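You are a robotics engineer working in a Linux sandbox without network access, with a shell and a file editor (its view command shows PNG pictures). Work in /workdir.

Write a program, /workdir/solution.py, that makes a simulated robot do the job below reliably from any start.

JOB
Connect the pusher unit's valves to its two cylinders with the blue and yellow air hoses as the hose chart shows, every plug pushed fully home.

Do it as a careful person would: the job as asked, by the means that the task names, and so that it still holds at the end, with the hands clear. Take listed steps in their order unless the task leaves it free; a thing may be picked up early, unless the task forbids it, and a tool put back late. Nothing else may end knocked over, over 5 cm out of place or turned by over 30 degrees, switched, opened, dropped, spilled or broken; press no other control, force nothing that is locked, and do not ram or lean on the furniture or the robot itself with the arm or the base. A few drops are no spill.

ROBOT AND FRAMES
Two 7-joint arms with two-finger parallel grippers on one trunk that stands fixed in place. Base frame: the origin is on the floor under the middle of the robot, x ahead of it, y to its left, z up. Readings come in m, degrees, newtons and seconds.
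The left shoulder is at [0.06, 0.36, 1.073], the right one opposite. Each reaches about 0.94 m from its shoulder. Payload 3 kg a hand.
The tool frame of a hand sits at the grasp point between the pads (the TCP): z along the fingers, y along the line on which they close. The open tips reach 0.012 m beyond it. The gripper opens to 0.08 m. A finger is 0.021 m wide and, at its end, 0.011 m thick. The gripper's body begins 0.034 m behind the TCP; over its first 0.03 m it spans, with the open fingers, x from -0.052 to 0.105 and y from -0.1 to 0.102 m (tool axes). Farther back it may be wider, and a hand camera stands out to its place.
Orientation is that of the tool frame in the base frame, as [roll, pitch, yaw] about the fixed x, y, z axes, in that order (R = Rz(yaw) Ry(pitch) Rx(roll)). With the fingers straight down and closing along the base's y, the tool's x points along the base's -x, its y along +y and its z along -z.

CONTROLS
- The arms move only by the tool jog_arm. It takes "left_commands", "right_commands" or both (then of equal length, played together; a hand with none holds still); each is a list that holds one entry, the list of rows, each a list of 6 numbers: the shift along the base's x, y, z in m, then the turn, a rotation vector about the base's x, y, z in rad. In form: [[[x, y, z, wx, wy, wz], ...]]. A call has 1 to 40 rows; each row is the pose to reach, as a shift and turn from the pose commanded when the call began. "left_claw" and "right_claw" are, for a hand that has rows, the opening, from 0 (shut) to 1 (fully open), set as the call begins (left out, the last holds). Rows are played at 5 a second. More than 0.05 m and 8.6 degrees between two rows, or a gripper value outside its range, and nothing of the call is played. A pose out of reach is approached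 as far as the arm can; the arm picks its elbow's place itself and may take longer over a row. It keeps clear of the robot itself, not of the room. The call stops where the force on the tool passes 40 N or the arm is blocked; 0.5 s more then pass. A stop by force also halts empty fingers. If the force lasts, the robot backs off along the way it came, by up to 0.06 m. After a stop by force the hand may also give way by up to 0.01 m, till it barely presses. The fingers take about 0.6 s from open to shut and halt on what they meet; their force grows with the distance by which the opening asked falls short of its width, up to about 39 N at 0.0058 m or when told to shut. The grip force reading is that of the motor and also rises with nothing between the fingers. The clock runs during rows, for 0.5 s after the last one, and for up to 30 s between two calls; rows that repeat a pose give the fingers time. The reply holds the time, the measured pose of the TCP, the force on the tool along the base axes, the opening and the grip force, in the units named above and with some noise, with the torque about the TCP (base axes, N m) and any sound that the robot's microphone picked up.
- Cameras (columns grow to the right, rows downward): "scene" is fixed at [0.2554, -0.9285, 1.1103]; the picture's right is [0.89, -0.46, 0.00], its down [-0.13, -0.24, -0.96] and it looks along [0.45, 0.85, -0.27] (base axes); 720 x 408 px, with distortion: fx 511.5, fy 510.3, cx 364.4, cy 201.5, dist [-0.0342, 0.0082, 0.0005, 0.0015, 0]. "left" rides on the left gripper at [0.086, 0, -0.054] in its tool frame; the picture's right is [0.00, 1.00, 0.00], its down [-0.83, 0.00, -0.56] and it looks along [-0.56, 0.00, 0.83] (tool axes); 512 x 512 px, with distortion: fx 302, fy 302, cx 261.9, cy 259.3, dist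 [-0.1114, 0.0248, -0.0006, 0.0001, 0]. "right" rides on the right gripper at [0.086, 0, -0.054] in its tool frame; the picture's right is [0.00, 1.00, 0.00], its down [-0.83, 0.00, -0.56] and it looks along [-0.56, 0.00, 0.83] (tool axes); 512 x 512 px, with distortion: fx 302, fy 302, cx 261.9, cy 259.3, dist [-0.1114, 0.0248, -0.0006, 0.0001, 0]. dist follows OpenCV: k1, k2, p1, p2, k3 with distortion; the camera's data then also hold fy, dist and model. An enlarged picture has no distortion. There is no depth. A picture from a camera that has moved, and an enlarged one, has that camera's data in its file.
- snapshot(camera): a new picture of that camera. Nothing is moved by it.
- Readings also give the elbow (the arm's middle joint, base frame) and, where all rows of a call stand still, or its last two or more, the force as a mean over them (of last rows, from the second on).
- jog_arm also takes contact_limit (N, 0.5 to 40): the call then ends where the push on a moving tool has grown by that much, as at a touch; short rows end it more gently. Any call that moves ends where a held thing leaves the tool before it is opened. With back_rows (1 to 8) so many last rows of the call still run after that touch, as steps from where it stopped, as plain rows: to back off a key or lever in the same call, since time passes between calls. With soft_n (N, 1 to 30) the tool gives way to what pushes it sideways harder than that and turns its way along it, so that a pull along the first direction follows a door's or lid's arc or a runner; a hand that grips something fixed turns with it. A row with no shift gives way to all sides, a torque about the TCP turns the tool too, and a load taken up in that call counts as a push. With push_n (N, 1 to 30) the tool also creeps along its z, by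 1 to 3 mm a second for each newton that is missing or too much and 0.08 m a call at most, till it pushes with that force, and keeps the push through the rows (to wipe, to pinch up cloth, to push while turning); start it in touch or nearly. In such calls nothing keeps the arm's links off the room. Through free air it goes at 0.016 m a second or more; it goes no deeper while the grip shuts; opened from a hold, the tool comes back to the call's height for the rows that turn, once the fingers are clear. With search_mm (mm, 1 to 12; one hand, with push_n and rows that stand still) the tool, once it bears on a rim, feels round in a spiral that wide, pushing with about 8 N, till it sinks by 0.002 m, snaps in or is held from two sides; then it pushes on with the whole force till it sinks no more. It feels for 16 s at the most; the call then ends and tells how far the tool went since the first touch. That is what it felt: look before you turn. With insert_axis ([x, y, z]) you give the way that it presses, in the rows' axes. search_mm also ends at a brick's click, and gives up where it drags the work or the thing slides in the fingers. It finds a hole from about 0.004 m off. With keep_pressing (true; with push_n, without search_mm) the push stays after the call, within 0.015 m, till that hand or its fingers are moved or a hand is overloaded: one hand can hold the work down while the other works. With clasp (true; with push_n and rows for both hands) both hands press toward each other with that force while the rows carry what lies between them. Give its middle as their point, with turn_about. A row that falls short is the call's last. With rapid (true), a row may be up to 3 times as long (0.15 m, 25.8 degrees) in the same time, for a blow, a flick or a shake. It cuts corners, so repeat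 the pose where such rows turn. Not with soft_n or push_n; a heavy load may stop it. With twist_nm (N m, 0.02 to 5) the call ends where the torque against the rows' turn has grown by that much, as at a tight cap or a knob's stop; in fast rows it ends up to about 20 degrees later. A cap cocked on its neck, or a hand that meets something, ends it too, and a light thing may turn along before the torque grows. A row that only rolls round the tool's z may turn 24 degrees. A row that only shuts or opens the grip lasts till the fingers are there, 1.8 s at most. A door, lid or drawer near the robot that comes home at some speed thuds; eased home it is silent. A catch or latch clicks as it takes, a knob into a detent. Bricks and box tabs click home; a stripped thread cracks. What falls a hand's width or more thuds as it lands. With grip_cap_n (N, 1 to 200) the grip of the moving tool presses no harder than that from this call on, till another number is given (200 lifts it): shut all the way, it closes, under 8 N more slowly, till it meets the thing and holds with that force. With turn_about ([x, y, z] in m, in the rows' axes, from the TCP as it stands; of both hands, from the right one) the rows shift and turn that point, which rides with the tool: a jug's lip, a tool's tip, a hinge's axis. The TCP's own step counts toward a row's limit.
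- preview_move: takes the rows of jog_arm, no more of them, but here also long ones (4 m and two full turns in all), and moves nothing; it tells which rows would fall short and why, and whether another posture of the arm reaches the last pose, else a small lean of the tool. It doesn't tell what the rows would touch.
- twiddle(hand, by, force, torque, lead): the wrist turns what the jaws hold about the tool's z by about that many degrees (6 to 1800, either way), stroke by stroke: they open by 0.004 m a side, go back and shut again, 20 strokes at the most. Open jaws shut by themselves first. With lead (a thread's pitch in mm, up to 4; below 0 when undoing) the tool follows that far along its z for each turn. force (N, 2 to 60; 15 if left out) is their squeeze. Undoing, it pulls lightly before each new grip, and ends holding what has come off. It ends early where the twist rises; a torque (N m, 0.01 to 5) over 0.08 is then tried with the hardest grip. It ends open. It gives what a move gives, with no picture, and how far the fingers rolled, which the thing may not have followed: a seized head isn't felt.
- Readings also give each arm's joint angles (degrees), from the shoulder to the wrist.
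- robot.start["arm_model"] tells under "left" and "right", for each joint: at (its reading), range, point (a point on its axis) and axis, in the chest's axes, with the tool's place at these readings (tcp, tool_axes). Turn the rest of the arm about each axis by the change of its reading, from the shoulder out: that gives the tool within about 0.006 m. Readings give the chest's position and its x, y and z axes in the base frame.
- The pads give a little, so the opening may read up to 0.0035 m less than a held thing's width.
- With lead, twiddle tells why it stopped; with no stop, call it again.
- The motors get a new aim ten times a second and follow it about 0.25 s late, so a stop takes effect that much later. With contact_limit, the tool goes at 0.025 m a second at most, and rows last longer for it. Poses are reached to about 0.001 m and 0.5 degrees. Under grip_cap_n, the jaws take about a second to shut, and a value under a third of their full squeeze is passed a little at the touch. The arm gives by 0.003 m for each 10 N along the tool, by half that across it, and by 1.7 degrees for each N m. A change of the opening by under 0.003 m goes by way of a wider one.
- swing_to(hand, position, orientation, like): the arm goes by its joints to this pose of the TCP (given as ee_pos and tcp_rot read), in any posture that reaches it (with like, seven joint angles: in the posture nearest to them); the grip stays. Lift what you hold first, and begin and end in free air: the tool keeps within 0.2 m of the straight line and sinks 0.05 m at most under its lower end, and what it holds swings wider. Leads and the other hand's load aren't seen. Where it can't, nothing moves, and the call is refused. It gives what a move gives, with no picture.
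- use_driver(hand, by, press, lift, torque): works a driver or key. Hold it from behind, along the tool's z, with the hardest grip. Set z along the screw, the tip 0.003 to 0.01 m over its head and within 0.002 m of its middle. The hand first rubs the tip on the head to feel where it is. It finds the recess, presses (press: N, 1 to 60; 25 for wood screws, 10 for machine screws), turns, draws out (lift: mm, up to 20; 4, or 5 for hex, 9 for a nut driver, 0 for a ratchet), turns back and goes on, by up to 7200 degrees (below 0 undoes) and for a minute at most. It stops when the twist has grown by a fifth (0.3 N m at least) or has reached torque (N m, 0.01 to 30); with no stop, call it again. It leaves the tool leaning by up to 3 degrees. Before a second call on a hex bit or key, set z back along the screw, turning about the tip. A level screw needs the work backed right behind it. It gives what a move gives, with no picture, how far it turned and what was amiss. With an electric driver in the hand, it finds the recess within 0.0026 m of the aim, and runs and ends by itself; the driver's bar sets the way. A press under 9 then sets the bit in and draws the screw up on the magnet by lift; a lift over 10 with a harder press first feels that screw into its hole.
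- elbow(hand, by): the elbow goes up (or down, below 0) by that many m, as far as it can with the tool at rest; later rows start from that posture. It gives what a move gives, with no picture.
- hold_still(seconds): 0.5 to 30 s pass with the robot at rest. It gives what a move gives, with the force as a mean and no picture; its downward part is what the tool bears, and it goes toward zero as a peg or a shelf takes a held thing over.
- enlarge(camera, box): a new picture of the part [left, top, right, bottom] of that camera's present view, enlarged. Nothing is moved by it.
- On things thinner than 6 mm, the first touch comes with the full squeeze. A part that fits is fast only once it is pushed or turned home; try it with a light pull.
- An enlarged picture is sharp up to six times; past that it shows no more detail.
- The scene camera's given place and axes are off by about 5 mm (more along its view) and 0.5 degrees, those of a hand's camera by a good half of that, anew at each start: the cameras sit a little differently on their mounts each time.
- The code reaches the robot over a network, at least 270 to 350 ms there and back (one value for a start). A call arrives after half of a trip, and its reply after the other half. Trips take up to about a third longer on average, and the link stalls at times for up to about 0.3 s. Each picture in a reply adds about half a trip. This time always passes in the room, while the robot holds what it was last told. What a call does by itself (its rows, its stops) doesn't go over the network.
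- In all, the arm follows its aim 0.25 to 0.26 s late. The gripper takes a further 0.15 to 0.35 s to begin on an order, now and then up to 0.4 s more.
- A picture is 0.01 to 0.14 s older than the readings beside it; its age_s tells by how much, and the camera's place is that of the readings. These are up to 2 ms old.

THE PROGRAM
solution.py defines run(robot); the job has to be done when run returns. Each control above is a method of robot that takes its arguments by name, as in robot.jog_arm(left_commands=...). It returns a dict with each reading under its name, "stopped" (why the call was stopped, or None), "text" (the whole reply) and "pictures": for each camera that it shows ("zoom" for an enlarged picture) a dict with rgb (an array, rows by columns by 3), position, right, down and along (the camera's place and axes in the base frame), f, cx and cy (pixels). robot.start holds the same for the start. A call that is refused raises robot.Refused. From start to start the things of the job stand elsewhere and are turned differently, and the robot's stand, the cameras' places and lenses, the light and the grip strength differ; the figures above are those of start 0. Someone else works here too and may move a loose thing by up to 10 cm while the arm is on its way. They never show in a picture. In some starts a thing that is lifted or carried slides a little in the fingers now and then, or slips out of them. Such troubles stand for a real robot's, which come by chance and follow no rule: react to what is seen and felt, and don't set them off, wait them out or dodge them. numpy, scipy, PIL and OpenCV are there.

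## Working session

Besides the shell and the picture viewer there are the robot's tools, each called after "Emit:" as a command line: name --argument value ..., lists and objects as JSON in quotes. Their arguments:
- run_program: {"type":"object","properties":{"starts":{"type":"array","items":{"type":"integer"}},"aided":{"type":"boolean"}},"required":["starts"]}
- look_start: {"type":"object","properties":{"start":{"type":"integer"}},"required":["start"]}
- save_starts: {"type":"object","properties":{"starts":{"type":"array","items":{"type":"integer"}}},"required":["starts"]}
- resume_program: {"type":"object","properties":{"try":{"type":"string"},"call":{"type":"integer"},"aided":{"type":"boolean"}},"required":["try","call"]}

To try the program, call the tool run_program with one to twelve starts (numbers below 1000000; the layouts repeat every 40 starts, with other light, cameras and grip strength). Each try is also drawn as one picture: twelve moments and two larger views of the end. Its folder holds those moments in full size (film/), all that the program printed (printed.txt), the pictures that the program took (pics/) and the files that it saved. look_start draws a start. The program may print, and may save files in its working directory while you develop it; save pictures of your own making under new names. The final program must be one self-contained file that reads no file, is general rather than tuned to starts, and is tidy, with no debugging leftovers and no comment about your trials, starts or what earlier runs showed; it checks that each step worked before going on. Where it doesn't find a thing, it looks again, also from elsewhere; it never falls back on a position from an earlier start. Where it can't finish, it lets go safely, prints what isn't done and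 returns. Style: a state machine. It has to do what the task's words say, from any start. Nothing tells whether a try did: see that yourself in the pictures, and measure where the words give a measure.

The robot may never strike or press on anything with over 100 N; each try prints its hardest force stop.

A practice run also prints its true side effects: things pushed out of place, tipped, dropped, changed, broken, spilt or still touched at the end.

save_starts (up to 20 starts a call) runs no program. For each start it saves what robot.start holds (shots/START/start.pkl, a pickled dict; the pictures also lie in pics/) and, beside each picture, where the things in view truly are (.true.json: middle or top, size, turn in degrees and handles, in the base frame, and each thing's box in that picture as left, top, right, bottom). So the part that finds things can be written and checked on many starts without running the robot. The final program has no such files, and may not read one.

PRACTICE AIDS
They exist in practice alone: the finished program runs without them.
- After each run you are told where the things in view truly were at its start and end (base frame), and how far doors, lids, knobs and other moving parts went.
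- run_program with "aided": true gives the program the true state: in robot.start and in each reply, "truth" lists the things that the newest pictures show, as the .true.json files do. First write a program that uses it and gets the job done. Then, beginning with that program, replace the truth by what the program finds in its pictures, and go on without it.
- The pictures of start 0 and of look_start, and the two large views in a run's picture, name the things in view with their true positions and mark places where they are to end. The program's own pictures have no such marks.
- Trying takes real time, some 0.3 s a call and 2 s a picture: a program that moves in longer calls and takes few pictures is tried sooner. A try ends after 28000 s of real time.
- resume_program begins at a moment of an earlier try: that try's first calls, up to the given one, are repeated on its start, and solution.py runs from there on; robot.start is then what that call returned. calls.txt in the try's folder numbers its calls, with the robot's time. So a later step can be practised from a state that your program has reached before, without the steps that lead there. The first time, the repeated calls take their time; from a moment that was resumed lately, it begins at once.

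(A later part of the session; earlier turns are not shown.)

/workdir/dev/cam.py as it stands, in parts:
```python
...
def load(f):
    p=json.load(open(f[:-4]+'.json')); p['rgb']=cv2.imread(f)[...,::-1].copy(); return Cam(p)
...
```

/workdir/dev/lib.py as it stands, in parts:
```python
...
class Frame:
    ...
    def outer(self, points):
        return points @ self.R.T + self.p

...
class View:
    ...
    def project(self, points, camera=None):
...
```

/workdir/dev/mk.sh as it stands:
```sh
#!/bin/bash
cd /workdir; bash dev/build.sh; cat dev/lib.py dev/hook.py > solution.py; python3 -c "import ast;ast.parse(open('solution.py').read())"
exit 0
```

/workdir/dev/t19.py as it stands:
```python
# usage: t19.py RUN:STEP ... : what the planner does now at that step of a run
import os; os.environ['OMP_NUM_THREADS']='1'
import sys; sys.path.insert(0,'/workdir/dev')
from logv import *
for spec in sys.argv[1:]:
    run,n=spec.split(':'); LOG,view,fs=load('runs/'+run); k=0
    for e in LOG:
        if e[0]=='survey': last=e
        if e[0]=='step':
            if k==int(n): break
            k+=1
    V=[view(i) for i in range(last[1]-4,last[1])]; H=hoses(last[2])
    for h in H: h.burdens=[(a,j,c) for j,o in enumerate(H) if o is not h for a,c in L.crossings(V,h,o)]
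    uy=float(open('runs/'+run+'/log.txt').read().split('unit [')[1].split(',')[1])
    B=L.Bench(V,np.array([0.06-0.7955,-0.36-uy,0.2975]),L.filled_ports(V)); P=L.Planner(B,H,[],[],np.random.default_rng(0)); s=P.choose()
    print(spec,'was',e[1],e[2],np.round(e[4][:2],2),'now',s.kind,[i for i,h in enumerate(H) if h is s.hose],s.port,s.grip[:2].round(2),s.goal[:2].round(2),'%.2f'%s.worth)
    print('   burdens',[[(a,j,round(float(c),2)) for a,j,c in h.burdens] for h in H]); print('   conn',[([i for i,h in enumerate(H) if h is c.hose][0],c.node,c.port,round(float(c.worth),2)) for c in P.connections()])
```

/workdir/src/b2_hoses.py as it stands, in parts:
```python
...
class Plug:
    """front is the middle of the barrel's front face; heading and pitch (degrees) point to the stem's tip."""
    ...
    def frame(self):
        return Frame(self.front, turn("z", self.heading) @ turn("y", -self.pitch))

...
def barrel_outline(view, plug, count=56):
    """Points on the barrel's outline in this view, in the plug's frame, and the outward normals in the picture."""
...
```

```bash
cd /workdir; bash dev/mk.sh; python3 dev/t19.py 032_start58:3 032_start55:6 032_start58:2
```

```text
032_start58:3 was connectL 1 [-0.22 -0.23] now connect [0] pusher 1 OUT [-0.16  0.32] [-0.16  0.32] -0.52
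   burdens [[(14, 1, 0.23), (13, 2, 0.0), (12, 3, 0.0)], [(30, 0, 0.77)], [(0, 0, 1.0), (11, 3, 0.5), (20, 3, 0.5)], [(24, 0, 1.0), (6, 2, 0.5), (14, 2, 0.5)]]
   conn [(0, 32, 'pusher 1 OUT', -0.52), (1, 2, '2A', -3.93), (2, 32, '1B', -5.03), (2, 32, '2B', -4.71)]
032_start55:6 was connectL 3 [-0.21  0.2 ] now connect [2] pusher 2 BACK [-0.2  -0.32] [-0.2  -0.32] -0.74
   burdens [[], [(21, 2, 1.0)], [(8, 1, 0.0), (15, 3, 0.48)], [(4, 2, 0.52)]]
   conn [(1, 2, '2A', -1.7), (2, 32, 'pusher 2 BACK', -0.74), (3, 32, '1B', -3.31)]
032_start58:2 was shift 1 [-0.19 -0.22] now shift [1] None [-0.19 -0.22] [-0.22 -0.23] 0.64
   burdens [[(14, 1, 0.75), (12, 3, 0.0)], [(3, 0, 0.25)], [(29, 3, 0.5)], [(25, 0, 1.0), (20, 2, 0.5)]]
   conn [(0, 32, 'pusher 1 OUT', -1.37), (2, 2, '1B', -3.65), (2, 2, '2B', -3.47)]
```

Emit:
run_program --starts '[94,59,60,61,62,63,64,65,66,67,68,69]'

```text
start 94: the program ran to its end; ended at 975 s after 308 calls; force stops 0; side effects: none; picture: runs/035_start94/film.png
truly, at the start (base frame, m): blue air hose middle [0.66, -0.064, 0.745]; blue hose plug middle [0.728, 0.115, 0.747], turned 161.0 degrees; blue hose plug middle [0.6, -0.246, 0.747], turned -16.0 degrees; yellow air hose middle [0.666, -0.099, 0.743]; yellow hose plug middle [0.623, 0.08, 0.747], turned 29.0 degrees; yellow hose plug middle [0.625, -0.279, 0.747], turned 156.0 degrees; blue air hose middle [0.747, -0.161, 0.745]; blue hose plug middle [0.748, 0.029, 0.747], turned 4.0 degrees; blue hose plug middle [0.699, -0.343, 0.747], turned 156.0 degrees; yellow air hose middle [0.755, -0.298, 0.743]; yellow hose plug middle [0.742, -0.107, 0.747], turned -179.0 degrees; yellow hose plug middle [0.767, -0.489, 0.747], turned -1.0 degrees; guide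 pillar middle [0.7, 0.225, 0.784], turned 0.0 degrees; guide pillar middle [0.75, 0.225, 0.784], turned 0.0 degrees; cavity insert middle [0.62, 0.315, 0.752], turned 6.0 degrees; guide pillar middle [0.8, 0.225, 0.784], turned 0.0 degrees
truly, at the end (base frame, m): blue air hose middle [0.688, -0.248, 0.757]; blue hose plug middle [0.787, -0.295, 0.776], turned 89.0 degrees; blue hose plug middle [0.787, -0.198, 0.776], turned 90.0 degrees; yellow air hose middle [0.695, -0.068, 0.762]; yellow hose plug middle [0.787, -0.162, 0.776], turned -92.0 degrees; yellow hose plug middle [0.787, 0.025, 0.776], turned -120.0 degrees; blue air hose middle [0.687, -0.09, 0.758]; blue hose plug middle [0.787, -0.065, 0.776], turned -90.0 degrees; blue hose plug middle [0.787, -0.126, 0.776], turned -90.0 degrees; yellow air hose middle [0.691, -0.307, 0.76]; yellow hose plug middle [0.787, -0.234, 0.776], turned -90.0 degrees; yellow hose plug middle [0.787, -0.385, 0.775], turned -93.0 degrees; guide pillar middle [0.7, 0.225, 0.784], turned 0.0 degrees; guide pillar middle [0.75, 0.225, 0.784], turned 0.0 degrees; guide pillar middle [0.8, 0.225, 0.784], turned 0.0 degrees; thick guide pillar middle [0.85, 0.225, 0.784], turned 0.0 degrees
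Done: 1A to pusher 1 OUT.
Done: 1B to pusher 1 BACK.
Done: 2A to pusher 2 OUT.
Done: 2B to pusher 2 BACK.
 wipe 2A 1A 1OUT 2OUT 1B 1BACK p[descend>set_] rake 2B 2BACK | real 1825

start 59: the program ran to its end; ended at 938 s after 290 calls; force stops 0; side effects: none; picture: runs/035_start59/film.png
truly, at the start (base frame, m): blue air hose middle [0.731, -0.048, 0.745]; blue hose plug middle [0.675, 0.135, 0.747], turned -160.0 degrees; blue hose plug middle [0.774, -0.235, 0.747], turned 10.0 degrees; yellow air hose middle [0.618, -0.08, 0.743]; yellow hose plug middle [0.619, 0.112, 0.747], turned -180.0 degrees; yellow hose plug middle [0.62, -0.272, 0.747], turned 0.0 degrees; blue air hose middle [0.708, -0.079, 0.743]; blue hose plug middle [0.767, 0.103, 0.747], turned -19.0 degrees; blue hose plug middle [0.652, -0.263, 0.747], turned 165.0 degrees; yellow air hose middle [0.673, -0.058, 0.745]; yellow hose plug middle [0.659, 0.131, 0.747], turned -3.0 degrees; yellow hose plug middle [0.738, -0.235, 0.747], turned -137.0 degrees; guide pillar middle [0.7, 0.275, 0.784], turned 0.0 degrees; bronze filter middle [0.705, -0.57, 0.757], turned 0.0 degrees; guide pillar middle [0.75, 0.275, 0.784], turned 0.0 degrees; cavity insert middle [0.62, 0.365, 0.752], turned 6.0 degrees
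truly, at the end (base frame, m): blue air hose middle [0.687, -0.048, 0.758]; blue hose plug middle [0.787, -0.076, 0.776], turned 92.0 degrees; blue hose plug middle [0.787, -0.015, 0.776], turned 91.0 degrees; yellow air hose middle [0.692, -0.261, 0.757]; yellow hose plug middle [0.787, -0.335, 0.776], turned 89.0 degrees; yellow hose plug middle [0.787, -0.184, 0.776], turned 90.0 degrees; blue air hose middle [0.688, -0.195, 0.758]; blue hose plug middle [0.787, -0.245, 0.776], turned 89.0 degrees; blue hose plug middle [0.787, -0.148, 0.776], turned 88.0 degrees; yellow air hose middle [0.696, -0.019, 0.759]; yellow hose plug middle [0.787, -0.112, 0.776], turned 90.0 degrees; yellow hose plug middle [0.787, 0.075, 0.776], turned 89.0 degrees; bronze filter middle [0.705, -0.57, 0.757], turned 0.0 degrees; bronze filter middle [0.755, -0.57, 0.757], turned 0.0 degrees; bronze filter middle [0.805, -0.57, 0.757], turned 0.0 degrees; pick head body middle [0.625, -0.73, 0.769], turned -84.0 degrees
Done: 1A to pusher 1 OUT.
Done: 1B to pusher 1 BACK.
Done: 2A to pusher 2 OUT.
Done: 2B to pusher 2 BACK.
 p 2B 2BACK 1B 1BACK p 2A 2OUT 1A 1OUT | real 1717

start 60: the program ran to its end; ended at 915 s after 283 calls; force stops 0; side effects: none; picture: runs/035_start60/film.png
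truly, at the start (base frame, m): blue air hose middle [0.601, -0.059, 0.743]; blue hose plug middle [0.612, 0.133, 0.747], turned 177.0 degrees; blue hose plug middle [0.592, -0.25, 0.747], turned -3.0 degrees; yellow air hose middle [0.613, -0.189, 0.743]; yellow hose plug middle [0.627, 0.002, 0.747], turned 176.0 degrees; yellow hose plug middle [0.602, -0.381, 0.747], turned -4.0 degrees; blue air hose middle [0.746, -0.269, 0.743]; blue hose plug middle [0.73, -0.077, 0.747], turned -175.0 degrees; blue hose plug middle [0.763, -0.46, 0.747], turned 5.0 degrees; yellow air hose middle [0.744, -0.135, 0.743]; yellow hose plug middle [0.73, 0.056, 0.747], turned -176.0 degrees; yellow hose plug middle [0.76, -0.327, 0.747], turned 5.0 degrees; bronze filter middle [0.705, -0.62, 0.757], turned 0.0 degrees; bronze filter middle [0.755, -0.62, 0.757], turned 0.0 degrees; guide pillar middle [0.7, 0.225, 0.784], turned 0.0 degrees
truly, at the end (base frame, m): blue air hose middle [0.688, -0.243, 0.757]; blue hose plug middle [0.787, -0.198, 0.776], turned 86.0 degrees; blue hose plug middle [0.787, -0.295, 0.776], turned -101.0 degrees; yellow air hose middle [0.697, -0.07, 0.756]; yellow hose plug middle [0.787, 0.025, 0.776], turned -83.0 degrees; yellow hose plug middle [0.787, -0.162, 0.776], turned 93.0 degrees; blue air hose middle [0.687, -0.099, 0.758]; blue hose plug middle [0.787, -0.065, 0.776], turned -90.0 degrees; blue hose plug middle [0.787, -0.126, 0.776], turned -101.0 degrees; yellow air hose middle [0.692, -0.309, 0.757]; yellow hose plug middle [0.787, -0.234, 0.776], turned 83.0 degrees; yellow hose plug middle [0.787, -0.385, 0.776], turned -91.0 degrees; bronze filter middle [0.705, -0.62, 0.757], turned 0.0 degrees; bronze filter middle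 [0.755, -0.62, 0.757], turned 0.0 degrees; bronze filter middle [0.805, -0.62, 0.757], turned 0.0 degrees
Done: 1A to pusher 1 OUT.
Done: 1B to pusher 1 BACK.
Done: 2A to pusher 2 OUT.
Done: 2B to pusher 2 BACK.
 rake 2B 2BACK 2A 2OUT 1B 1BACK wipe 1A 1OUT | real 1672

start 61: the program ran to its end; ended at 938 s after 280 calls; force stops 0; side effects: none; picture: runs/035_start61/film.png
truly, at the start (base frame, m): blue air hose middle [0.582, -0.146, 0.743]; blue hose plug middle [0.597, 0.045, 0.747], turned 176.0 degrees; blue hose plug middle [0.57, -0.338, 0.747], turned -4.0 degrees; yellow air hose middle [0.652, -0.286, 0.743]; yellow hose plug middle [0.634, -0.095, 0.747], turned -174.0 degrees; yellow hose plug middle [0.672, -0.477, 0.747], turned 6.0 degrees; blue air hose middle [0.735, -0.113, 0.743]; blue hose plug middle [0.74, 0.079, 0.747], turned 179.0 degrees; blue hose plug middle [0.733, -0.305, 0.747], turned -1.0 degrees; yellow air hose middle [0.696, -0.225, 0.743]; yellow hose plug middle [0.717, -0.035, 0.747], turned 174.0 degrees; yellow hose plug middle [0.678, -0.417, 0.747], turned -6.0 degrees; guide pillar middle [0.7, 0.225, 0.784], turned 0.0 degrees; guide pillar middle [0.75, 0.225, 0.784], turned 0.0 degrees; guide pillar middle [0.8, 0.225, 0.784], turned 0.0 degrees; cavity insert middle [0.62, 0.315, 0.752], turned 6.0 degrees
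truly, at the end (base frame, m): blue air hose middle [0.688, -0.098, 0.757]; blue hose plug middle [0.787, -0.126, 0.776], turned 90.0 degrees; blue hose plug middle [0.787, -0.065, 0.776], turned 90.0 degrees; yellow air hose middle [0.692, -0.31, 0.757]; yellow hose plug middle [0.787, -0.234, 0.776], turned 88.0 degrees; yellow hose plug middle [0.787, -0.385, 0.776], turned -91.0 degrees; blue air hose middle [0.688, -0.246, 0.757]; blue hose plug middle [0.787, -0.198, 0.776], turned -86.0 degrees; blue hose plug middle [0.787, -0.295, 0.776], turned -92.0 degrees; yellow air hose middle [0.695, -0.07, 0.761]; yellow hose plug middle [0.787, 0.025, 0.775], turned -80.0 degrees; yellow hose plug middle [0.787, -0.162, 0.776], turned -93.0 degrees; bronze filter middle [0.705, -0.62, 0.757], turned 0.0 degrees; bronze filter middle [0.755, -0.62, 0.757], turned 0.0 degrees; bronze filter middle [0.805, -0.62, 0.757], turned 0.0 degrees
Done: 1A to pusher 1 OUT.
Done: 1B to pusher 1 BACK.
Done: 2A to pusher 2 OUT.
Done: 2B to pusher 2 BACK.
 rake 2B 1A 1OUT 2BACK p 2A 2OUT 1B 1BACK | real 1750

start 62: the program ran to its end; ended at 974 s after 310 calls; force stops 0; side effects: none; picture: runs/035_start62/film.png
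truly, at the start (base frame, m): blue air hose middle [0.575, -0.198, 0.743]; blue hose plug middle [0.578, -0.006, 0.747], turned 179.0 degrees; blue hose plug middle [0.573, -0.39, 0.747], turned -1.0 degrees; yellow air hose middle [0.712, -0.083, 0.743]; yellow hose plug middle [0.663, 0.103, 0.747], turned -165.0 degrees; yellow hose plug middle [0.762, -0.268, 0.747], turned 14.0 degrees; blue air hose middle [0.645, -0.262, 0.743]; blue hose plug middle [0.679, -0.073, 0.747], turned 170.0 degrees; blue hose plug middle [0.613, -0.451, 0.747], turned -10.0 degrees; yellow air hose middle [0.721, -0.278, 0.744]; yellow hose plug middle [0.736, -0.087, 0.747], turned -169.0 degrees; yellow hose plug middle [0.714, -0.47, 0.747], turned -2.0 degrees; bronze filter middle [0.705, -0.62, 0.757], turned 0.0 degrees; bronze filter middle [0.755, -0.62, 0.757], turned 0.0 degrees
truly, at the end (base frame, m): blue air hose middle [0.687, -0.097, 0.757]; blue hose plug middle [0.787, -0.126, 0.776], turned 92.0 degrees; blue hose plug middle [0.787, -0.065, 0.776], turned 89.0 degrees; yellow air hose middle [0.695, -0.071, 0.762]; yellow hose plug middle [0.787, -0.162, 0.776], turned 92.0 degrees; yellow hose plug middle [0.787, 0.025, 0.776], turned 91.0 degrees; blue air hose middle [0.688, -0.245, 0.757]; blue hose plug middle [0.787, -0.295, 0.776], turned 90.0 degrees; blue hose plug middle [0.787, -0.198, 0.776], turned 91.0 degrees; yellow air hose middle [0.691, -0.307, 0.761]; yellow hose plug middle [0.787, -0.385, 0.776], turned -81.0 degrees; yellow hose plug middle [0.787, -0.234, 0.776], turned -92.0 degrees; guide pillar middle [0.7, 0.225, 0.784], turned 0.0 degrees; guide pillar middle [0.75, 0.225, 0.784], turned 0.0 degrees; guide pillar middle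 [0.8, 0.225, 0.784], turned 0.0 degrees; thick guide pillar middle [0.85, 0.225, 0.784], turned 0.0 degrees
Done: 1A to pusher 1 OUT.
Done: 1B to pusher 1 BACK.
Done: 2A to pusher 2 OUT.
Done: 2B to pusher 2 BACK.
 1A 1OUT[descend>set_] rake 1OUT 2A[line_up>with][line_up>with] 2OUT 1B 1BACK rake 2B 2BACK | real 1782

start 63: the program ran to its end; ended at 1105 s after 339 calls; force stops 0; side effects: none; picture: runs/035_start63/film.png
truly, at the start (base frame, m): blue air hose middle [0.708, -0.093, 0.744]; blue hose plug middle [0.661, 0.093, 0.747], turned -169.0 degrees; blue hose plug middle [0.766, -0.276, 0.747], turned 1.0 degrees; yellow air hose middle [0.651, -0.258, 0.743]; yellow hose plug middle [0.638, -0.067, 0.747], turned -176.0 degrees; yellow hose plug middle [0.665, -0.45, 0.747], turned 4.0 degrees; blue air hose middle [0.761, -0.255, 0.744]; blue hose plug middle [0.785, -0.066, 0.747], turned 168.0 degrees; blue hose plug middle [0.773, -0.446, 0.747], turned 7.0 degrees; yellow air hose middle [0.701, -0.073, 0.746]; yellow hose plug middle [0.737, 0.115, 0.747], turned -15.0 degrees; yellow hose plug middle [0.668, -0.262, 0.747], turned 171.0 degrees; guide pillar middle [0.7, 0.225, 0.784], turned 0.0 degrees; guide pillar middle [0.75, 0.225, 0.784], turned 0.0 degrees; guide pillar middle [0.8, 0.225, 0.784], turned 0.0 degrees; cavity insert middle [0.62, 0.315, 0.752], turned 6.0 degrees
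truly, at the end (base frame, m): blue air hose middle [0.687, -0.098, 0.757]; blue hose plug middle [0.787, -0.126, 0.776], turned -85.0 degrees; blue hose plug middle [0.787, -0.065, 0.776], turned 99.0 degrees; yellow air hose middle [0.692, -0.31, 0.757]; yellow hose plug middle [0.787, -0.385, 0.776], turned -88.0 degrees; yellow hose plug middle [0.787, -0.234, 0.776], turned -91.0 degrees; blue air hose middle [0.688, -0.245, 0.758]; blue hose plug middle [0.787, -0.295, 0.776], turned -93.0 degrees; blue hose plug middle [0.787, -0.198, 0.776], turned -90.0 degrees; yellow air hose middle [0.696, -0.069, 0.757]; yellow hose plug middle [0.787, -0.162, 0.776], turned 86.0 degrees; yellow hose plug middle [0.787, 0.025, 0.776], turned 92.0 degrees; guide pillar middle [0.7, 0.225, 0.784], turned 0.0 degrees; guide pillar middle [0.75, 0.225, 0.784], turned 0.0 degrees; guide pillar middle [0.8, 0.225, 0.784], turned 0.0 degrees; thick guide pillar middle [0.85, 0.225, 0.784], turned 0.0 degrees
Done: 1A to pusher 1 OUT.
Done: 1B to pusher 1 BACK.
Done: 2A to pusher 2 OUT.
Done: 2B to pusher 2 BACK.
 p[descend>set_]? rake p rake 1B 1BACK 2B 2BACK p 1A 1OUT 2A 2OUT | real 2040

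start 64: the program ran to its end; ended at 1109 s after 330 calls; force stops 0; side effects: none; picture: runs/035_start64/film.png
truly, at the start (base frame, m): blue air hose middle [0.607, -0.074, 0.743]; blue hose plug middle [0.632, 0.117, 0.747], turned 173.0 degrees; blue hose plug middle [0.585, -0.264, 0.747], turned -7.0 degrees; yellow air hose middle [0.689, -0.269, 0.745]; yellow hose plug middle [0.764, -0.092, 0.747], turned 165.0 degrees; yellow hose plug middle [0.621, -0.448, 0.747], turned -20.0 degrees; blue air hose middle [0.675, -0.2, 0.745]; blue hose plug middle [0.67, -0.008, 0.747], turned -2.0 degrees; blue hose plug middle [0.681, -0.392, 0.747], turned -175.0 degrees; yellow air hose middle [0.718, -0.177, 0.743]; yellow hose plug middle [0.735, 0.014, 0.747], turned 172.0 degrees; yellow hose plug middle [0.705, -0.369, 0.747], turned -6.0 degrees; guide pillar middle [0.7, 0.225, 0.784], turned 0.0 degrees; guide pillar middle [0.75, 0.225, 0.784], turned 0.0 degrees; guide pillar middle [0.8, 0.225, 0.784], turned 0.0 degrees; cavity insert middle [0.62, 0.315, 0.752], turned 6.0 degrees
truly, at the end (base frame, m): blue air hose middle [0.692, -0.079, 0.757]; blue hose plug middle [0.787, -0.065, 0.776], turned -89.0 degrees; blue hose plug middle [0.787, -0.126, 0.776], turned 91.0 degrees; yellow air hose middle [0.691, -0.307, 0.76]; yellow hose plug middle [0.787, -0.385, 0.775], turned -71.0 degrees; yellow hose plug middle [0.787, -0.234, 0.776], turned -92.0 degrees; blue air hose middle [0.689, -0.248, 0.759]; blue hose plug middle [0.787, -0.198, 0.776], turned 90.0 degrees; blue hose plug middle [0.787, -0.295, 0.776], turned 90.0 degrees; yellow air hose middle [0.695, -0.068, 0.761]; yellow hose plug middle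 [0.787, 0.025, 0.776], turned -89.0 degrees; yellow hose plug middle [0.787, -0.162, 0.776], turned -91.0 degrees; guide pillar middle [0.7, 0.225, 0.784], turned 0.0 degrees; guide pillar middle [0.75, 0.225, 0.784], turned 0.0 degrees; guide pillar middle [0.8, 0.225, 0.784], turned 0.0 degrees; thick guide pillar middle [0.85, 0.225, 0.784], turned 0.0 degrees
Done: 1A to pusher 1 OUT.
Done: 1B to pusher 1 BACK.
Done: 2A to pusher 2 OUT.
Done: 2B to pusher 2 BACK.
 p rake 1A p T 1OUT p 1B 1BACK 2A 2OUT 2B 2BACK | real 2141

start 65: the program ran to its end; ended at 941 s after 293 calls; force stops 0; side effects: none; picture: runs/035_start65/film.png
truly, at the start (base frame, m): blue air hose middle [0.643, -0.068, 0.743]; blue hose plug middle [0.693, 0.118, 0.747], turned 166.0 degrees; blue hose plug middle [0.596, -0.254, 0.747], turned -13.0 degrees; yellow air hose middle [0.653, -0.248, 0.747]; yellow hose plug middle [0.619, -0.059, 0.747], turned 9.0 degrees; yellow hose plug middle [0.678, -0.438, 0.747], turned -171.0 degrees; blue air hose middle [0.656, -0.259, 0.744]; blue hose plug middle [0.677, -0.068, 0.747], turned -2.0 degrees; blue hose plug middle [0.616, -0.446, 0.747], turned 169.0 degrees; yellow air hose middle [0.741, -0.186, 0.743]; yellow hose plug middle [0.741, 0.006, 0.747], turned -180.0 degrees; yellow hose plug middle [0.742, -0.378, 0.747], turned 0.0 degrees; guide pillar middle [0.7, 0.225, 0.784], turned 0.0 degrees; guide pillar middle [0.75, 0.225, 0.784], turned 0.0 degrees; guide pillar middle [0.8, 0.225, 0.784], turned 0.0 degrees; cavity insert middle [0.62, 0.315, 0.752], turned 6.0 degrees
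truly, at the end (base frame, m): blue air hose middle [0.688, -0.096, 0.757]; blue hose plug middle [0.787, -0.065, 0.776], turned 85.0 degrees; blue hose plug middle [0.787, -0.126, 0.776], turned 91.0 degrees; yellow air hose middle [0.693, -0.31, 0.759]; yellow hose plug middle [0.787, -0.385, 0.776], turned -90.0 degrees; yellow hose plug middle [0.787, -0.234, 0.776], turned -89.0 degrees; blue air hose middle [0.688, -0.247, 0.759]; blue hose plug middle [0.787, -0.295, 0.776], turned 89.0 degrees; blue hose plug middle [0.787, -0.198, 0.776], turned 90.0 degrees; yellow air hose middle [0.695, -0.071, 0.761]; yellow hose plug middle [0.787, -0.162, 0.776], turned -88.0 degrees; yellow hose plug middle [0.787, 0.025, 0.776], turned 96.0 degrees; bronze filter middle [0.705, -0.62, 0.757], turned 0.0 degrees; bronze filter middle [0.755, -0.62, 0.757], turned 0.0 degrees; bronze filter middle [0.805, -0.62, 0.757], turned 0.0 degrees
Done: 1A to pusher 1 OUT.
Done: 1B to pusher 1 BACK.
Done: 2A to pusher 2 OUT.
Done: 2B to pusher 2 BACK.
 rake 2B 1A 1OUT P 2A 2OUT p 2BACK 1B 1BACK | real 1765

start 66: the program ran to its end; ended at 974 s after 291 calls; force stops 0; side effects: none; picture: runs/035_start66/film.png
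truly, at the start (base frame, m): blue air hose middle [0.585, -0.153, 0.743]; blue hose plug middle [0.581, 0.038, 0.747], turned -179.0 degrees; blue hose plug middle [0.591, -0.345, 0.747], turned 2.0 degrees; yellow air hose middle [0.648, -0.294, 0.743]; yellow hose plug middle [0.647, -0.102, 0.747], turned -179.0 degrees; yellow hose plug middle [0.651, -0.486, 0.747], turned 1.0 degrees; blue air hose middle [0.675, -0.078, 0.743]; blue hose plug middle [0.69, 0.113, 0.747], turned 176.0 degrees; blue hose plug middle [0.662, -0.27, 0.747], turned -4.0 degrees; yellow air hose middle [0.731, -0.116, 0.743]; yellow hose plug middle [0.731, 0.076, 0.747], turned -180.0 degrees; yellow hose plug middle [0.733, -0.308, 0.747], turned 0.0 degrees; guide pillar middle [0.7, 0.225, 0.784], turned 0.0 degrees; guide pillar middle [0.75, 0.225, 0.784], turned 0.0 degrees; cavity insert middle [0.62, 0.315, 0.752], turned 6.0 degrees; guide pillar middle [0.8, 0.225, 0.784], turned 0.0 degrees
truly, at the end (base frame, m): blue air hose middle [0.688, -0.245, 0.756]; blue hose plug middle [0.787, -0.295, 0.776], turned 89.0 degrees; blue hose plug middle [0.787, -0.198, 0.776], turned 90.0 degrees; yellow air hose middle [0.694, -0.067, 0.762]; yellow hose plug middle [0.787, 0.025, 0.776], turned -89.0 degrees; yellow hose plug middle [0.787, -0.162, 0.776], turned -90.0 degrees; blue air hose middle [0.688, -0.091, 0.757]; blue hose plug middle [0.787, -0.126, 0.776], turned 89.0 degrees; blue hose plug middle [0.787, -0.065, 0.776], turned 91.0 degrees; yellow air hose middle [0.691, -0.306, 0.761]; yellow hose plug middle [0.787, -0.234, 0.776], turned 85.0 degrees; yellow hose plug middle [0.787, -0.385, 0.776], turned -94.0 degrees; guide pillar middle [0.7,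 0.225, 0.784], turned 0.0 degrees; guide pillar middle [0.75, 0.225, 0.784], turned 0.0 degrees; guide pillar middle [0.8, 0.225, 0.784], turned 0.0 degrees; thick guide pillar middle [0.85, 0.225, 0.784], turned 0.0 degrees
Done: 1A to pusher 1 OUT.
Done: 1B to pusher 1 BACK.
Done: 2A to pusher 2 OUT.
Done: 2B to pusher 2 BACK.
 1A 1OUT 1B 1BACK 2A 2OUT rake rake p 2B 2BACK | real 1726

start 67: the program ran to its end; ended at 875 s after 272 calls; force stops 0; side effects: none; picture: runs/035_start67/film.png
truly, at the start (base frame, m): blue air hose middle [0.612, -0.064, 0.743]; blue hose plug middle [0.633, 0.126, 0.747], turned 174.0 degrees; blue hose plug middle [0.592, -0.255, 0.747], turned -6.0 degrees; yellow air hose middle [0.607, -0.262, 0.743]; yellow hose plug middle [0.627, -0.071, 0.747], turned 174.0 degrees; yellow hose plug middle [0.589, -0.453, 0.747], turned -6.0 degrees; blue air hose middle [0.708, -0.252, 0.743]; blue hose plug middle [0.756, -0.066, 0.747], turned 168.0 degrees; blue hose plug middle [0.662, -0.438, 0.747], turned -12.0 degrees; yellow air hose middle [0.709, -0.11, 0.745]; yellow hose plug middle [0.71, 0.081, 0.747], turned 179.0 degrees; yellow hose plug middle [0.734, -0.3, 0.747], turned 12.0 degrees; guide pillar middle [0.7, 0.225, 0.784], turned 0.0 degrees; bronze filter middle [0.705, -0.62, 0.757], turned 0.0 degrees; guide pillar middle [0.75, 0.225, 0.784], turned 0.0 degrees; cavity insert middle [0.62, 0.315, 0.752], turned 6.0 degrees
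truly, at the end (base frame, m): blue air hose middle [0.688, -0.097, 0.757]; blue hose plug middle [0.787, -0.065, 0.776], turned -90.0 degrees; blue hose plug middle [0.787, -0.126, 0.776], turned 92.0 degrees; yellow air hose middle [0.692, -0.311, 0.757]; yellow hose plug middle [0.787, -0.385, 0.776], turned 90.0 degrees; yellow hose plug middle [0.787, -0.234, 0.776], turned 93.0 degrees; blue air hose middle [0.688, -0.244, 0.757]; blue hose plug middle [0.787, -0.295, 0.776], turned 81.0 degrees; blue hose plug middle [0.787, -0.198, 0.776], turned -95.0 degrees; yellow air hose middle [0.695, -0.069, 0.763]; yellow hose plug middle [0.787, -0.162, 0.776], turned 91.0 degrees; yellow hose plug middle [0.787, 0.025, 0.775], turned 86.0 degrees; guide pillar middle [0.7, 0.225, 0.784], turned 0.0 degrees; guide pillar middle [0.75, 0.225, 0.784], turned 0.0 degrees; guide pillar middle [0.8, 0.225, 0.784], turned 0.0 degrees; thick guide pillar middle [0.85, 0.225, 0.784], turned 0.0 degrees
Done: 1A to pusher 1 OUT.
Done: 1B to pusher 1 BACK.
Done: 2A to pusher 2 OUT.
Done: 2B to pusher 2 BACK.
 2B 2BACK 1A 1OUT? rake 1B 1BACK 2A 2OUT | real 1622

start 68: the program ran to its end; ended at 905 s after 268 calls; force stops 0; side effects: none; picture: runs/035_start68/film.png
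truly, at the start (base frame, m): blue air hose middle [0.587, -0.222, 0.743]; blue hose plug middle [0.597, -0.03, 0.747], turned 177.0 degrees; blue hose plug middle [0.58, -0.414, 0.747], turned -3.0 degrees; yellow air hose middle [0.727, -0.02, 0.745]; yellow hose plug middle [0.772, 0.166, 0.747], turned -12.0 degrees; yellow hose plug middle [0.662, -0.2, 0.747], turned 161.0 degrees; blue air hose middle [0.706, -0.035, 0.743]; blue hose plug middle [0.655, 0.15, 0.747], turned -168.0 degrees; blue hose plug middle [0.786, -0.208, 0.747], turned 29.0 degrees; yellow air hose middle [0.658, -0.08, 0.743]; yellow hose plug middle [0.613, 0.105, 0.747], turned -174.0 degrees; yellow hose plug middle [0.75, -0.245, 0.747], turned 39.0 degrees; guide pillar middle [0.7, 0.275, 0.784], turned 0.0 degrees; guide pillar middle [0.75, 0.275, 0.784], turned 0.0 degrees
truly, at the end (base frame, m): blue air hose middle [0.688, -0.196, 0.757]; blue hose plug middle [0.787, -0.245, 0.776], turned 90.0 degrees; blue hose plug middle [0.787, -0.148, 0.776], turned 89.0 degrees; yellow air hose middle [0.698, -0.02, 0.759]; yellow hose plug middle [0.787, -0.112, 0.776], turned -90.0 degrees; yellow hose plug middle [0.787, 0.075, 0.776], turned -90.0 degrees; blue air hose middle [0.687, -0.048, 0.759]; blue hose plug middle [0.787, -0.076, 0.776], turned -89.0 degrees; blue hose plug middle [0.787, -0.015, 0.776], turned -87.0 degrees; yellow air hose middle [0.691, -0.258, 0.761]; yellow hose plug middle [0.787, -0.184, 0.776], turned 85.0 degrees; yellow hose plug middle [0.787, -0.335, 0.776], turned -92.0 degrees; bronze filter middle [0.705, -0.57, 0.757], turned 0.0 degrees; bronze filter middle [0.755, -0.57, 0.757], turned 0.0 degrees; bronze filter middle [0.805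, -0.57, 0.757], turned 0.0 degrees; pick head body middle [0.625, -0.73, 0.769], turned -84.0 degrees
Done: 1A to pusher 1 OUT.
Done: 1B to pusher 1 BACK.
Done: 2A to pusher 2 OUT.
Done: 2B to pusher 2 BACK.
 2A 2OUT 2B 2BACK rake 1B 1BACK 1A 1OUT | real 1565

start 69: the program ran to its end; ended at 985 s after 300 calls; force stops 0; side effects: none; picture: runs/035_start69/film.png
truly, at the start (base frame, m): blue air hose middle [0.597, -0.093, 0.743]; blue hose plug middle [0.597, 0.099, 0.747], turned -180.0 degrees; blue hose plug middle [0.599, -0.285, 0.747], turned 0.0 degrees; yellow air hose middle [0.74, -0.255, 0.744]; yellow hose plug middle [0.722, -0.065, 0.747], turned 9.0 degrees; yellow hose plug middle [0.73, -0.446, 0.747], turned 176.0 degrees; blue air hose middle [0.657, -0.05, 0.743]; blue hose plug middle [0.657, 0.142, 0.747], turned -180.0 degrees; blue hose plug middle [0.659, -0.242, 0.747], turned 0.0 degrees; yellow air hose middle [0.76, -0.102, 0.743]; yellow hose plug middle [0.77, 0.09, 0.747], turned 178.0 degrees; yellow hose plug middle [0.753, -0.293, 0.747], turned -2.0 degrees; guide pillar middle [0.7, 0.275, 0.784], turned 0.0 degrees; guide pillar middle [0.75, 0.275, 0.784], turned 0.0 degrees; cavity insert middle [0.62, 0.365, 0.752], turned 6.0 degrees
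truly, at the end (base frame, m): blue air hose middle [0.688, -0.043, 0.757]; blue hose plug middle [0.787, -0.015, 0.776], turned -93.0 degrees; blue hose plug middle [0.787, -0.076, 0.776], turned 93.0 degrees; yellow air hose middle [0.695, -0.02, 0.761]; yellow hose plug middle [0.787, 0.075, 0.776], turned -81.0 degrees; yellow hose plug middle [0.787, -0.112, 0.776], turned 96.0 degrees; blue air hose middle [0.688, -0.195, 0.756]; blue hose plug middle [0.787, -0.245, 0.776], turned 88.0 degrees; blue hose plug middle [0.787, -0.148, 0.776], turned 93.0 degrees; yellow air hose middle [0.691, -0.258, 0.761]; yellow hose plug middle [0.787, -0.184, 0.776], turned -86.0 degrees; yellow hose plug middle [0.787, -0.335, 0.776], turned -91.0 degrees; bronze filter middle [0.705, -0.57, 0.757], turned 0.0 degrees; bronze filter middle [0.755, -0.57, 0.757], turned 0.0 degrees; bronze filter middle [0.805, -0.57, 0.757], turned 0.0 degrees
Done: 1A to pusher 1 OUT.
Done: 1B to pusher 1 BACK.
Done: 2A to pusher 2 OUT.
Done: 2B to pusher 2 BACK.
 p rake 2A 2OUT 1A 1OUT p 2B 2BACK 1B 1BACK | real 1786
```

```bash
cd /workdir; cp -r src src_035; cp dev/lib.py dev/lib_035.py; python3 dev/moves.py; python3 - <<'EOF'
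import pickle,numpy as np
D=pickle.load(open('dev/moves.pkl','rb')); o=[]
for d in D:
    if not d['run'].startswith('035'): continue
    for j,a in enumerate(d['after']):
        if a is None or all(d['ports'][j]) or (j==d['k'] and d['port']): continue
        x0,x1=d['before'][j][[0,-1],0].min(),a[0][[0,-1],0].min()
        if x1<x0-0.004: o.append((round(x1,3),round(x0,3),d['run'],d['n'],d['kind'],'own' if j==d['k'] else 'other','seated' if d['ports'][j][0] else 'loose'))
for x in sorted(o)[:12]: print(*x)
EOF
grep -B7 -A3 '^withdraw' runs/035_start62/log.txt | cut -c1-230 | head -40; for s in 94 62 63; do echo == $s; grep -B6 '^set_back' runs/035_start$s/log.txt | cut -c1-230; done
```

```text
1251
-0.226 -0.204 035_start64 4 shift own seated
-0.22 -0.165 035_start64 3 shift own loose
-0.217 -0.209 035_start63 3 rake other loose
-0.213 -0.103 035_start94 0 rake own loose
-0.212 -0.167 035_start94 4 connect other loose
-0.209 -0.138 035_start63 1 rake other loose
-0.208 -0.145 035_start65 7 shift own loose
-0.202 -0.158 035_start63 1 rake other loose
-0.196 -0.177 035_start66 8 shift own loose
-0.19 -0.142 035_start68 4 rake other loose
-0.187 -0.178 035_start65 0 rake other loose
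-0.187 -0.137 035_start68 1 connect other loose
   play 128 8 -> [-0.073, -0.018, 0.035] [0.0, 20.4] at [-0.072, -0.0174, 0.0349] [0.2, 20.4] w 0.0122 F [-0.1, 0.6, 0.9] {'contact_limit': 10} t 429.0  
inspect (call 128)
   play 129 4 -> [-0.046, -0.018, 0.02] [0.0, 20.4] at [-0.0467, -0.0195, 0.0196] [-0.3, 20.4] w 0.0122 F [-0.3, 0.1, -0.5] {'contact_limit': 8} t 431.2  
   view 33 call 130
   held: d [-0.0, 2.4, -0.4] tip [-0.1, 2.4, -1.3] dp -4.0 q 0.55
line_up (call 130)
   play 131 4 -> [-0.0405, -0.0204, 0.0072] [0.0, 24.5] at [-0.0406, -0.0191, 0.0091] [-0.2, 23.5] w 0.0122 F [-0.8, 0.1, -0.5] {'contact_limit': 5} t 434.2 stopped in row 3 (right hand): the force on the tool changed by as much a
withdraw (call 131)
   play 132 4 -> [-0.046, -0.0191, 0.0091] [-0.2, 23.5] at [-0.0462, -0.0197, 0.009] [-0.2, 23.5] w 0.0122 F [1.4, 0.3, -1.4] {'contact_limit': 8} t 435.8  
inspect (call 132)
   play 133 3 -> [-0.0465, -0.0204, 0.0192] [0.0, 24.5] at [-0.047, -0.0203, 0.0194] [-0.2, 24.3] w 0.0122 F [0.5, 0.7, -0.2] {'contact_limit': 8} t 437.3  
   view 34 call 134
   held: d [-0.0, 0.1, -0.3] tip [0.0, 0.1, -0.3] dp 0.0 q 0.51
line_up (call 134)
   play 135 4 -> [-0.0405, -0.0205, 0.0075] [0.0, 24.5] at [-0.0408, -0.02, 0.0098] [-0.2, 24.5] w 0.0122 F [-0.4, -0.5, -0.3] {'contact_limit': 5} t 440.3 stopped in row 4 (right hand): the force on the tool changed by as much as
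withdraw (call 135)
   play 136 4 -> [-0.046, -0.02, 0.0098] [-0.2, 24.5] at [-0.0462, -0.0202, 0.0101] [-0.2, 24.5] w 0.0122 F [0.3, 0.4, -0.6] {'contact_limit': 8} t 441.9  
inspect (call 136)
   play 137 2 -> [-0.0465, -0.0205, 0.0195] [0.0, 24.5] at [-0.047, -0.0208, 0.0189] [-0.2, 24.3] w 0.0122 F [0.8, 0.6, -0.8] {'contact_limit': 8} t 443.3  
== 94
   view 51 call 222
   play 223 6 -> [-0.071, -0.3114, -0.0031] [-102.3, 20.0] at [-0.0728, -0.3129, -0.0028] [-102.3, 19.8] w 0.0216 F [-0.3, -0.4, 0.0] {'contact_limit': 6} t 715.0  
   play 224 3 -> [-0.071, -0.3114, -0.0031] [-102.3, 20.0] at [-0.071, -0.3106, -0.0028] [-102.4, 20.2] w 0.0216 F [0.2, -0.4, 1.3] {'contact_limit': 6} t 716.4  
   play 225 3 -> [-0.071, -0.3114, -0.0031] [-102.3, 20.0] at [-0.071, -0.3107, -0.0028] [-102.3, 20.2] w 0.0216 F [-0.6, -0.6, 0.4] {'contact_limit': 6} t 717.8  
descend (call 225)
   play 226 12 -> [-0.071, -0.3114, -0.02] [-102.3, 20.0] at [-0.0698, -0.3115, -0.0181] [-102.4, 19.7] w 0.0216 F [-1.0, -0.2, 0.6] {'contact_limit': 4} t 721.0 stopped in row 12 (right hand): the force on the tool changed by as 
set_back (call 226)
== 62
   fit: d [-1.0, 1.6, 0.0] tip [-1.0, 1.5, 0.0] dh -0.3 dp 0.0 q 0.89
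   play 59 6 -> [-0.1716, 0.3291, -0.0031] [88.5, 20.0] at [-0.1729, 0.3288, -0.0027] [88.8, 20.1] w 0.0216 F [0.2, 0.1, 0.2] {'contact_limit': 6} t 185.3  
   play 60 3 -> [-0.1716, 0.3291, -0.0031] [88.5, 20.0] at [-0.1712, 0.3295, -0.0041] [88.3, 20.3] w 0.0216 F [0.2, 0.1, -0.3] {'contact_limit': 6} t 186.8  
   play 61 3 -> [-0.1716, 0.3291, -0.0031] [88.5, 20.0] at [-0.1721, 0.3293, -0.003] [88.3, 20.1] w 0.0216 F [-0.3, -0.1, 0.6] {'contact_limit': 6} t 188.2  
descend (call 61)
   play 62 12 -> [-0.1716, 0.3291, -0.0202] [88.5, 20.0] at [-0.1713, 0.3284, -0.0183] [88.7, 19.8] w 0.0216 F [-0.4, 0.2, 0.2] {'contact_limit': 4} t 191.4  
set_back (call 62)
== 63
   view 10 call 24
   play 25 6 -> [-0.1263, -0.0721, -0.0012] [-99.2, 0.0] at [-0.1268, -0.0716, -0.0005] [-99.3, 0.1] w 0.0214 F [-1.0, -1.0, 0.9] {'contact_limit': 6} t 67.3  
   play 26 3 -> [-0.1263, -0.0721, -0.0012] [-99.2, 0.0] at [-0.1258, -0.0718, -0.0019] [-99.3, 0.1] w 0.0214 F [-0.3, 0.3, 0.5] {'contact_limit': 6} t 68.7  
   play 27 3 -> [-0.1263, -0.0721, -0.0012] [-99.2, 0.0] at [-0.1262, -0.0727, -0.0018] [-98.8, -0.1] w 0.0214 F [-0.6, -0.7, 0.3] {'contact_limit': 6} t 70.1  
descend (call 27)
   play 28 11 -> [-0.1263, -0.0721, -0.0174] [-99.2, 0.0] at [-0.1258, -0.0719, -0.0155] [-99.3, 0.1] w 0.0214 F [-0.5, 0.5, 0.6] {'contact_limit': 4} t 73.2  
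set_back (call 28)
```

```bash
cd /workdir; awk '/^plan \(call 110/,0' runs/035_start62/log.txt | head -1; grep -n "^plan\|step " runs/035_start62/log.txt | sed -n 7,12p; awk '/play 11[6-9] |play 12[0-8] |play 13[7-9] |play 14[0-5] |held:|^grip|^push/' runs/035_start62/log.txt | cut -c1-250 | sed -n 1,40p; python3 - <<'EOF'
import sys; sys.path.insert(0,'dev')
from logv import *
LOG,view,fs=load('runs/035_start62'); ims=[]
for e in LOG:
    if e[0]=='fit' and e[1] in(32,33,34,35):
        v=view(e[1]); im=v.rgb[...,::-1].copy()
        for d,c in((e[2],(0,0,255)),(e[3],(0,255,0))):
            p=L.Plug(**d); pts,_=L.barrel_outline(v,p)
            for u in v.project(p.frame.outer(pts)): cv2.circle(im,tuple(int(x) for x in u),1,c,-1)
        ims.append(cv2.resize(im,(480,480)))
cv2.imwrite('dev/m.png',np.hstack(ims))
EOF
```

```text
130:plan (call 88)
131:   step connect 0 ('1A', None) 32 [-0.17, 0.33, -0.02, 89.455, 20.0] [-0.17, 0.33, -0.02, 89.455, 20.0] pusher 1 OUT -0.66 cpu 5.9
170:plan (call 113)
171:   step connect 0 (None, None) 32 [-0.179, -0.261, -0.02, -98.919, 20.0] [-0.179, -0.261, -0.02, -98.919, 20.0] 2A -0.50 cpu 0.1
233:plan (call 151)
234:   step connect 0 ('2A', None) 32 [-0.182, -0.296, -0.02, -92.372, 20.0] [-0.182, -0.296, -0.02, -92.372, 20.0] pusher 2 OUT -0.04 cpu 0.1
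grip (call 29)
   held: d [-0.0, 2.2, -0.9] tip [-0.0, 2.2, -0.2] dp 3.5 q 0.74
push (call 43)
grip (call 95)
   held: d [-0.0, 2.2, -1.0] tip [-0.0, 2.2, -0.8] dp 0.8 q 0.62
push (call 101)
   play 117 6 -> [-0.1782, -0.2599, -0.0031] [-99.1, 20.0] at [-0.1784, -0.2581, -0.0029] [-98.8, 19.7] w 0.0226 F [0.0, -0.7, 0.6] {'contact_limit': 6} t 367.8  
   play 118 3 -> [-0.1782, -0.2599, -0.0031] [-99.1, 20.0] at [-0.1786, -0.2597, -0.0031] [-99.2, 20.0] w 0.0226 F [-0.1, -0.4, -0.4] {'contact_limit': 6} t 369.2  
   play 119 12 -> [-0.1782, -0.2599, -0.0202] [-99.1, 20.0] at [-0.1773, -0.2595, -0.0204] [-99.3, 20.3] w 0.0226 F [0.3, 0.0, 0.4] {'contact_limit': 4} t 372.5  
grip (call 119)
   play 120 4 -> [-0.1773, -0.2595, -0.0204] [-99.3, 20.3] at [-0.1772, -0.2594, -0.02] [-99.3, 20.4] w 0.0123 F [0.7, 0.2, 1.0] {'right_claw': 0.0} t 374.1  
   play 121 27 -> [-0.17, -0.2594, 0.36] [-99.3, 20.0] at [-0.1705, -0.2578, 0.3604] [-99.3, 20.0] w 0.0122 F [0.0, 0.6, -0.4] {'contact_limit': 8} t 390.3  
   play 122 21 -> [-0.1406, -0.2347, 0.36] [44.7, -2.9] at [-0.1411, -0.2363, 0.3588] [44.5, -2.9] w 0.0122 F [0.0, 0.6, -0.7] {} t 395.4  
   play 123 10 -> [-0.165, -0.228, 0.32] [84.0, -20.0] at [-0.1636, -0.2291, 0.3208] [84.0, -20.2] w 0.0122 F [-0.4, 0.5, -0.2] {} t 398.2  
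   play 124 34 -> [-0.1642, -0.2286, 0.3006] [84.0, -20.1] at [-0.1657, -0.2287, 0.3009] [84.1, -19.9] w 0.0122 F [0.1, 0.0, 0.6] {} t 405.8  
   play 125 34 -> [-0.1648, -0.2281, 0.2804] [84.0, -20.0] at [-0.165, -0.2269, 0.2797] [84.1, -20.5] w 0.0122 F [0.8, 0.2, -0.9] {} t 413.5  
   play 126 9 -> [-0.165, -0.228, 0.275] [84.0, -20.0] at [-0.1647, -0.2291, 0.2747] [84.1, -19.8] w 0.0122 F [0.3, 0.1, 0.2] {} t 416.1  
   play 127 33 -> [-0.165, 0.027, 0.04] [48.0, 20.0] at [-0.1658, 0.0269, 0.0407] [48.3, 20.3] w 0.0122 F [0.1, -0.2, -0.7] {} t 423.6  
   play 128 8 -> [-0.073, -0.018, 0.035] [0.0, 20.4] at [-0.072, -0.0174, 0.0349] [0.2, 20.4] w 0.0122 F [-0.1, 0.6, 0.9] {'contact_limit': 10} t 429.0  
   held: d [-0.0, 2.4, -0.4] tip [-0.1, 2.4, -1.3] dp -4.0 q 0.55
   held: d [-0.0, 0.1, -0.3] tip [0.0, 0.1, -0.3] dp 0.0 q 0.51
   play 137 2 -> [-0.0465, -0.0205, 0.0195] [0.0, 24.5] at [-0.047, -0.0208, 0.0189] [-0.2, 24.3] w 0.0122 F [0.8, 0.6, -0.8] {'contact_limit': 8} t 443.3  
   held: d [-0.0, -0.3, 0.3] tip [0.0, -0.3, 0.3] dp 0.0 q 0.52
   play 139 4 -> [-0.0405, -0.0202, 0.0072] [0.0, 24.5] at [-0.0401, -0.0203, 0.0073] [0.3, 24.6] w 0.0122 F [-0.2, -0.2, -0.5] {'contact_limit': 5} t 446.5  
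push (call 139)
   play 140 27 -> [-0.0095, -0.0202, 0.0072] [0.0, 24.5] at [-0.0264, -0.0193, 0.0081] [-0.0, 24.5] w 0.0122 F [-0.9, 0.3, 1.5] {'contact_limit': 17} t 450.9 stopped in row 18 (right hand): the force on the tool changed by as much as was asked; the c
   play 141 19 -> [-0.0404, -0.0193, 0.0081] [-0.0, 24.5] at [-0.0266, -0.0193, 0.0082] [0.1, 24.4] w 0.0122 F [0.1, 0.7, 0.3] {'contact_limit': 5} t 452.6 stopped in row 4 (right hand): the force on the tool changed by as much as was asked; the comm
   play 142 4 -> [-0.0266, -0.0193, 0.0082] [0.1, 24.4] at [-0.0267, -0.0194, 0.007] [-0.0, 24.4] w 0.022 F [0.7, 0.4, 0.3] {'right_claw': 0.27499999999999997} t 454.2  
   play 143 8 -> [-0.0267, -0.0194, 0.11] [-0.0, 24.4] at [-0.0267, -0.0187, 0.1093] [-0.0, 24.4] w 0.022 F [-0.5, 0.5, -0.1] {} t 456.6  
   play 144 8 -> [-0.17, -0.22, 0.235] [0.0, 0.0] at [-0.1672, -0.2212, 0.2353] [0.1, 0.3] w 0.0802 F [0.1, -0.3, 0.2] {'right_claw': 1.0} t 459.1  
grip (call 157)
   held: d [-0.0, 2.2, 0.3] tip [-0.0, 2.2, -0.2] dp -2.4 q 0.46
push (call 164)
grip (call 183)
   held: d [-0.0, 2.4, -0.3] tip [-0.1, 2.4, 0.6] dp 3.9 q 0.80
push (call 197)
grip (call 216)
   held: d [-0.0, 2.0, -0.9] tip [-0.0, 2.0, -1.0] dp -0.4 q 0.64
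push (call 223)
grip (call 259)
```

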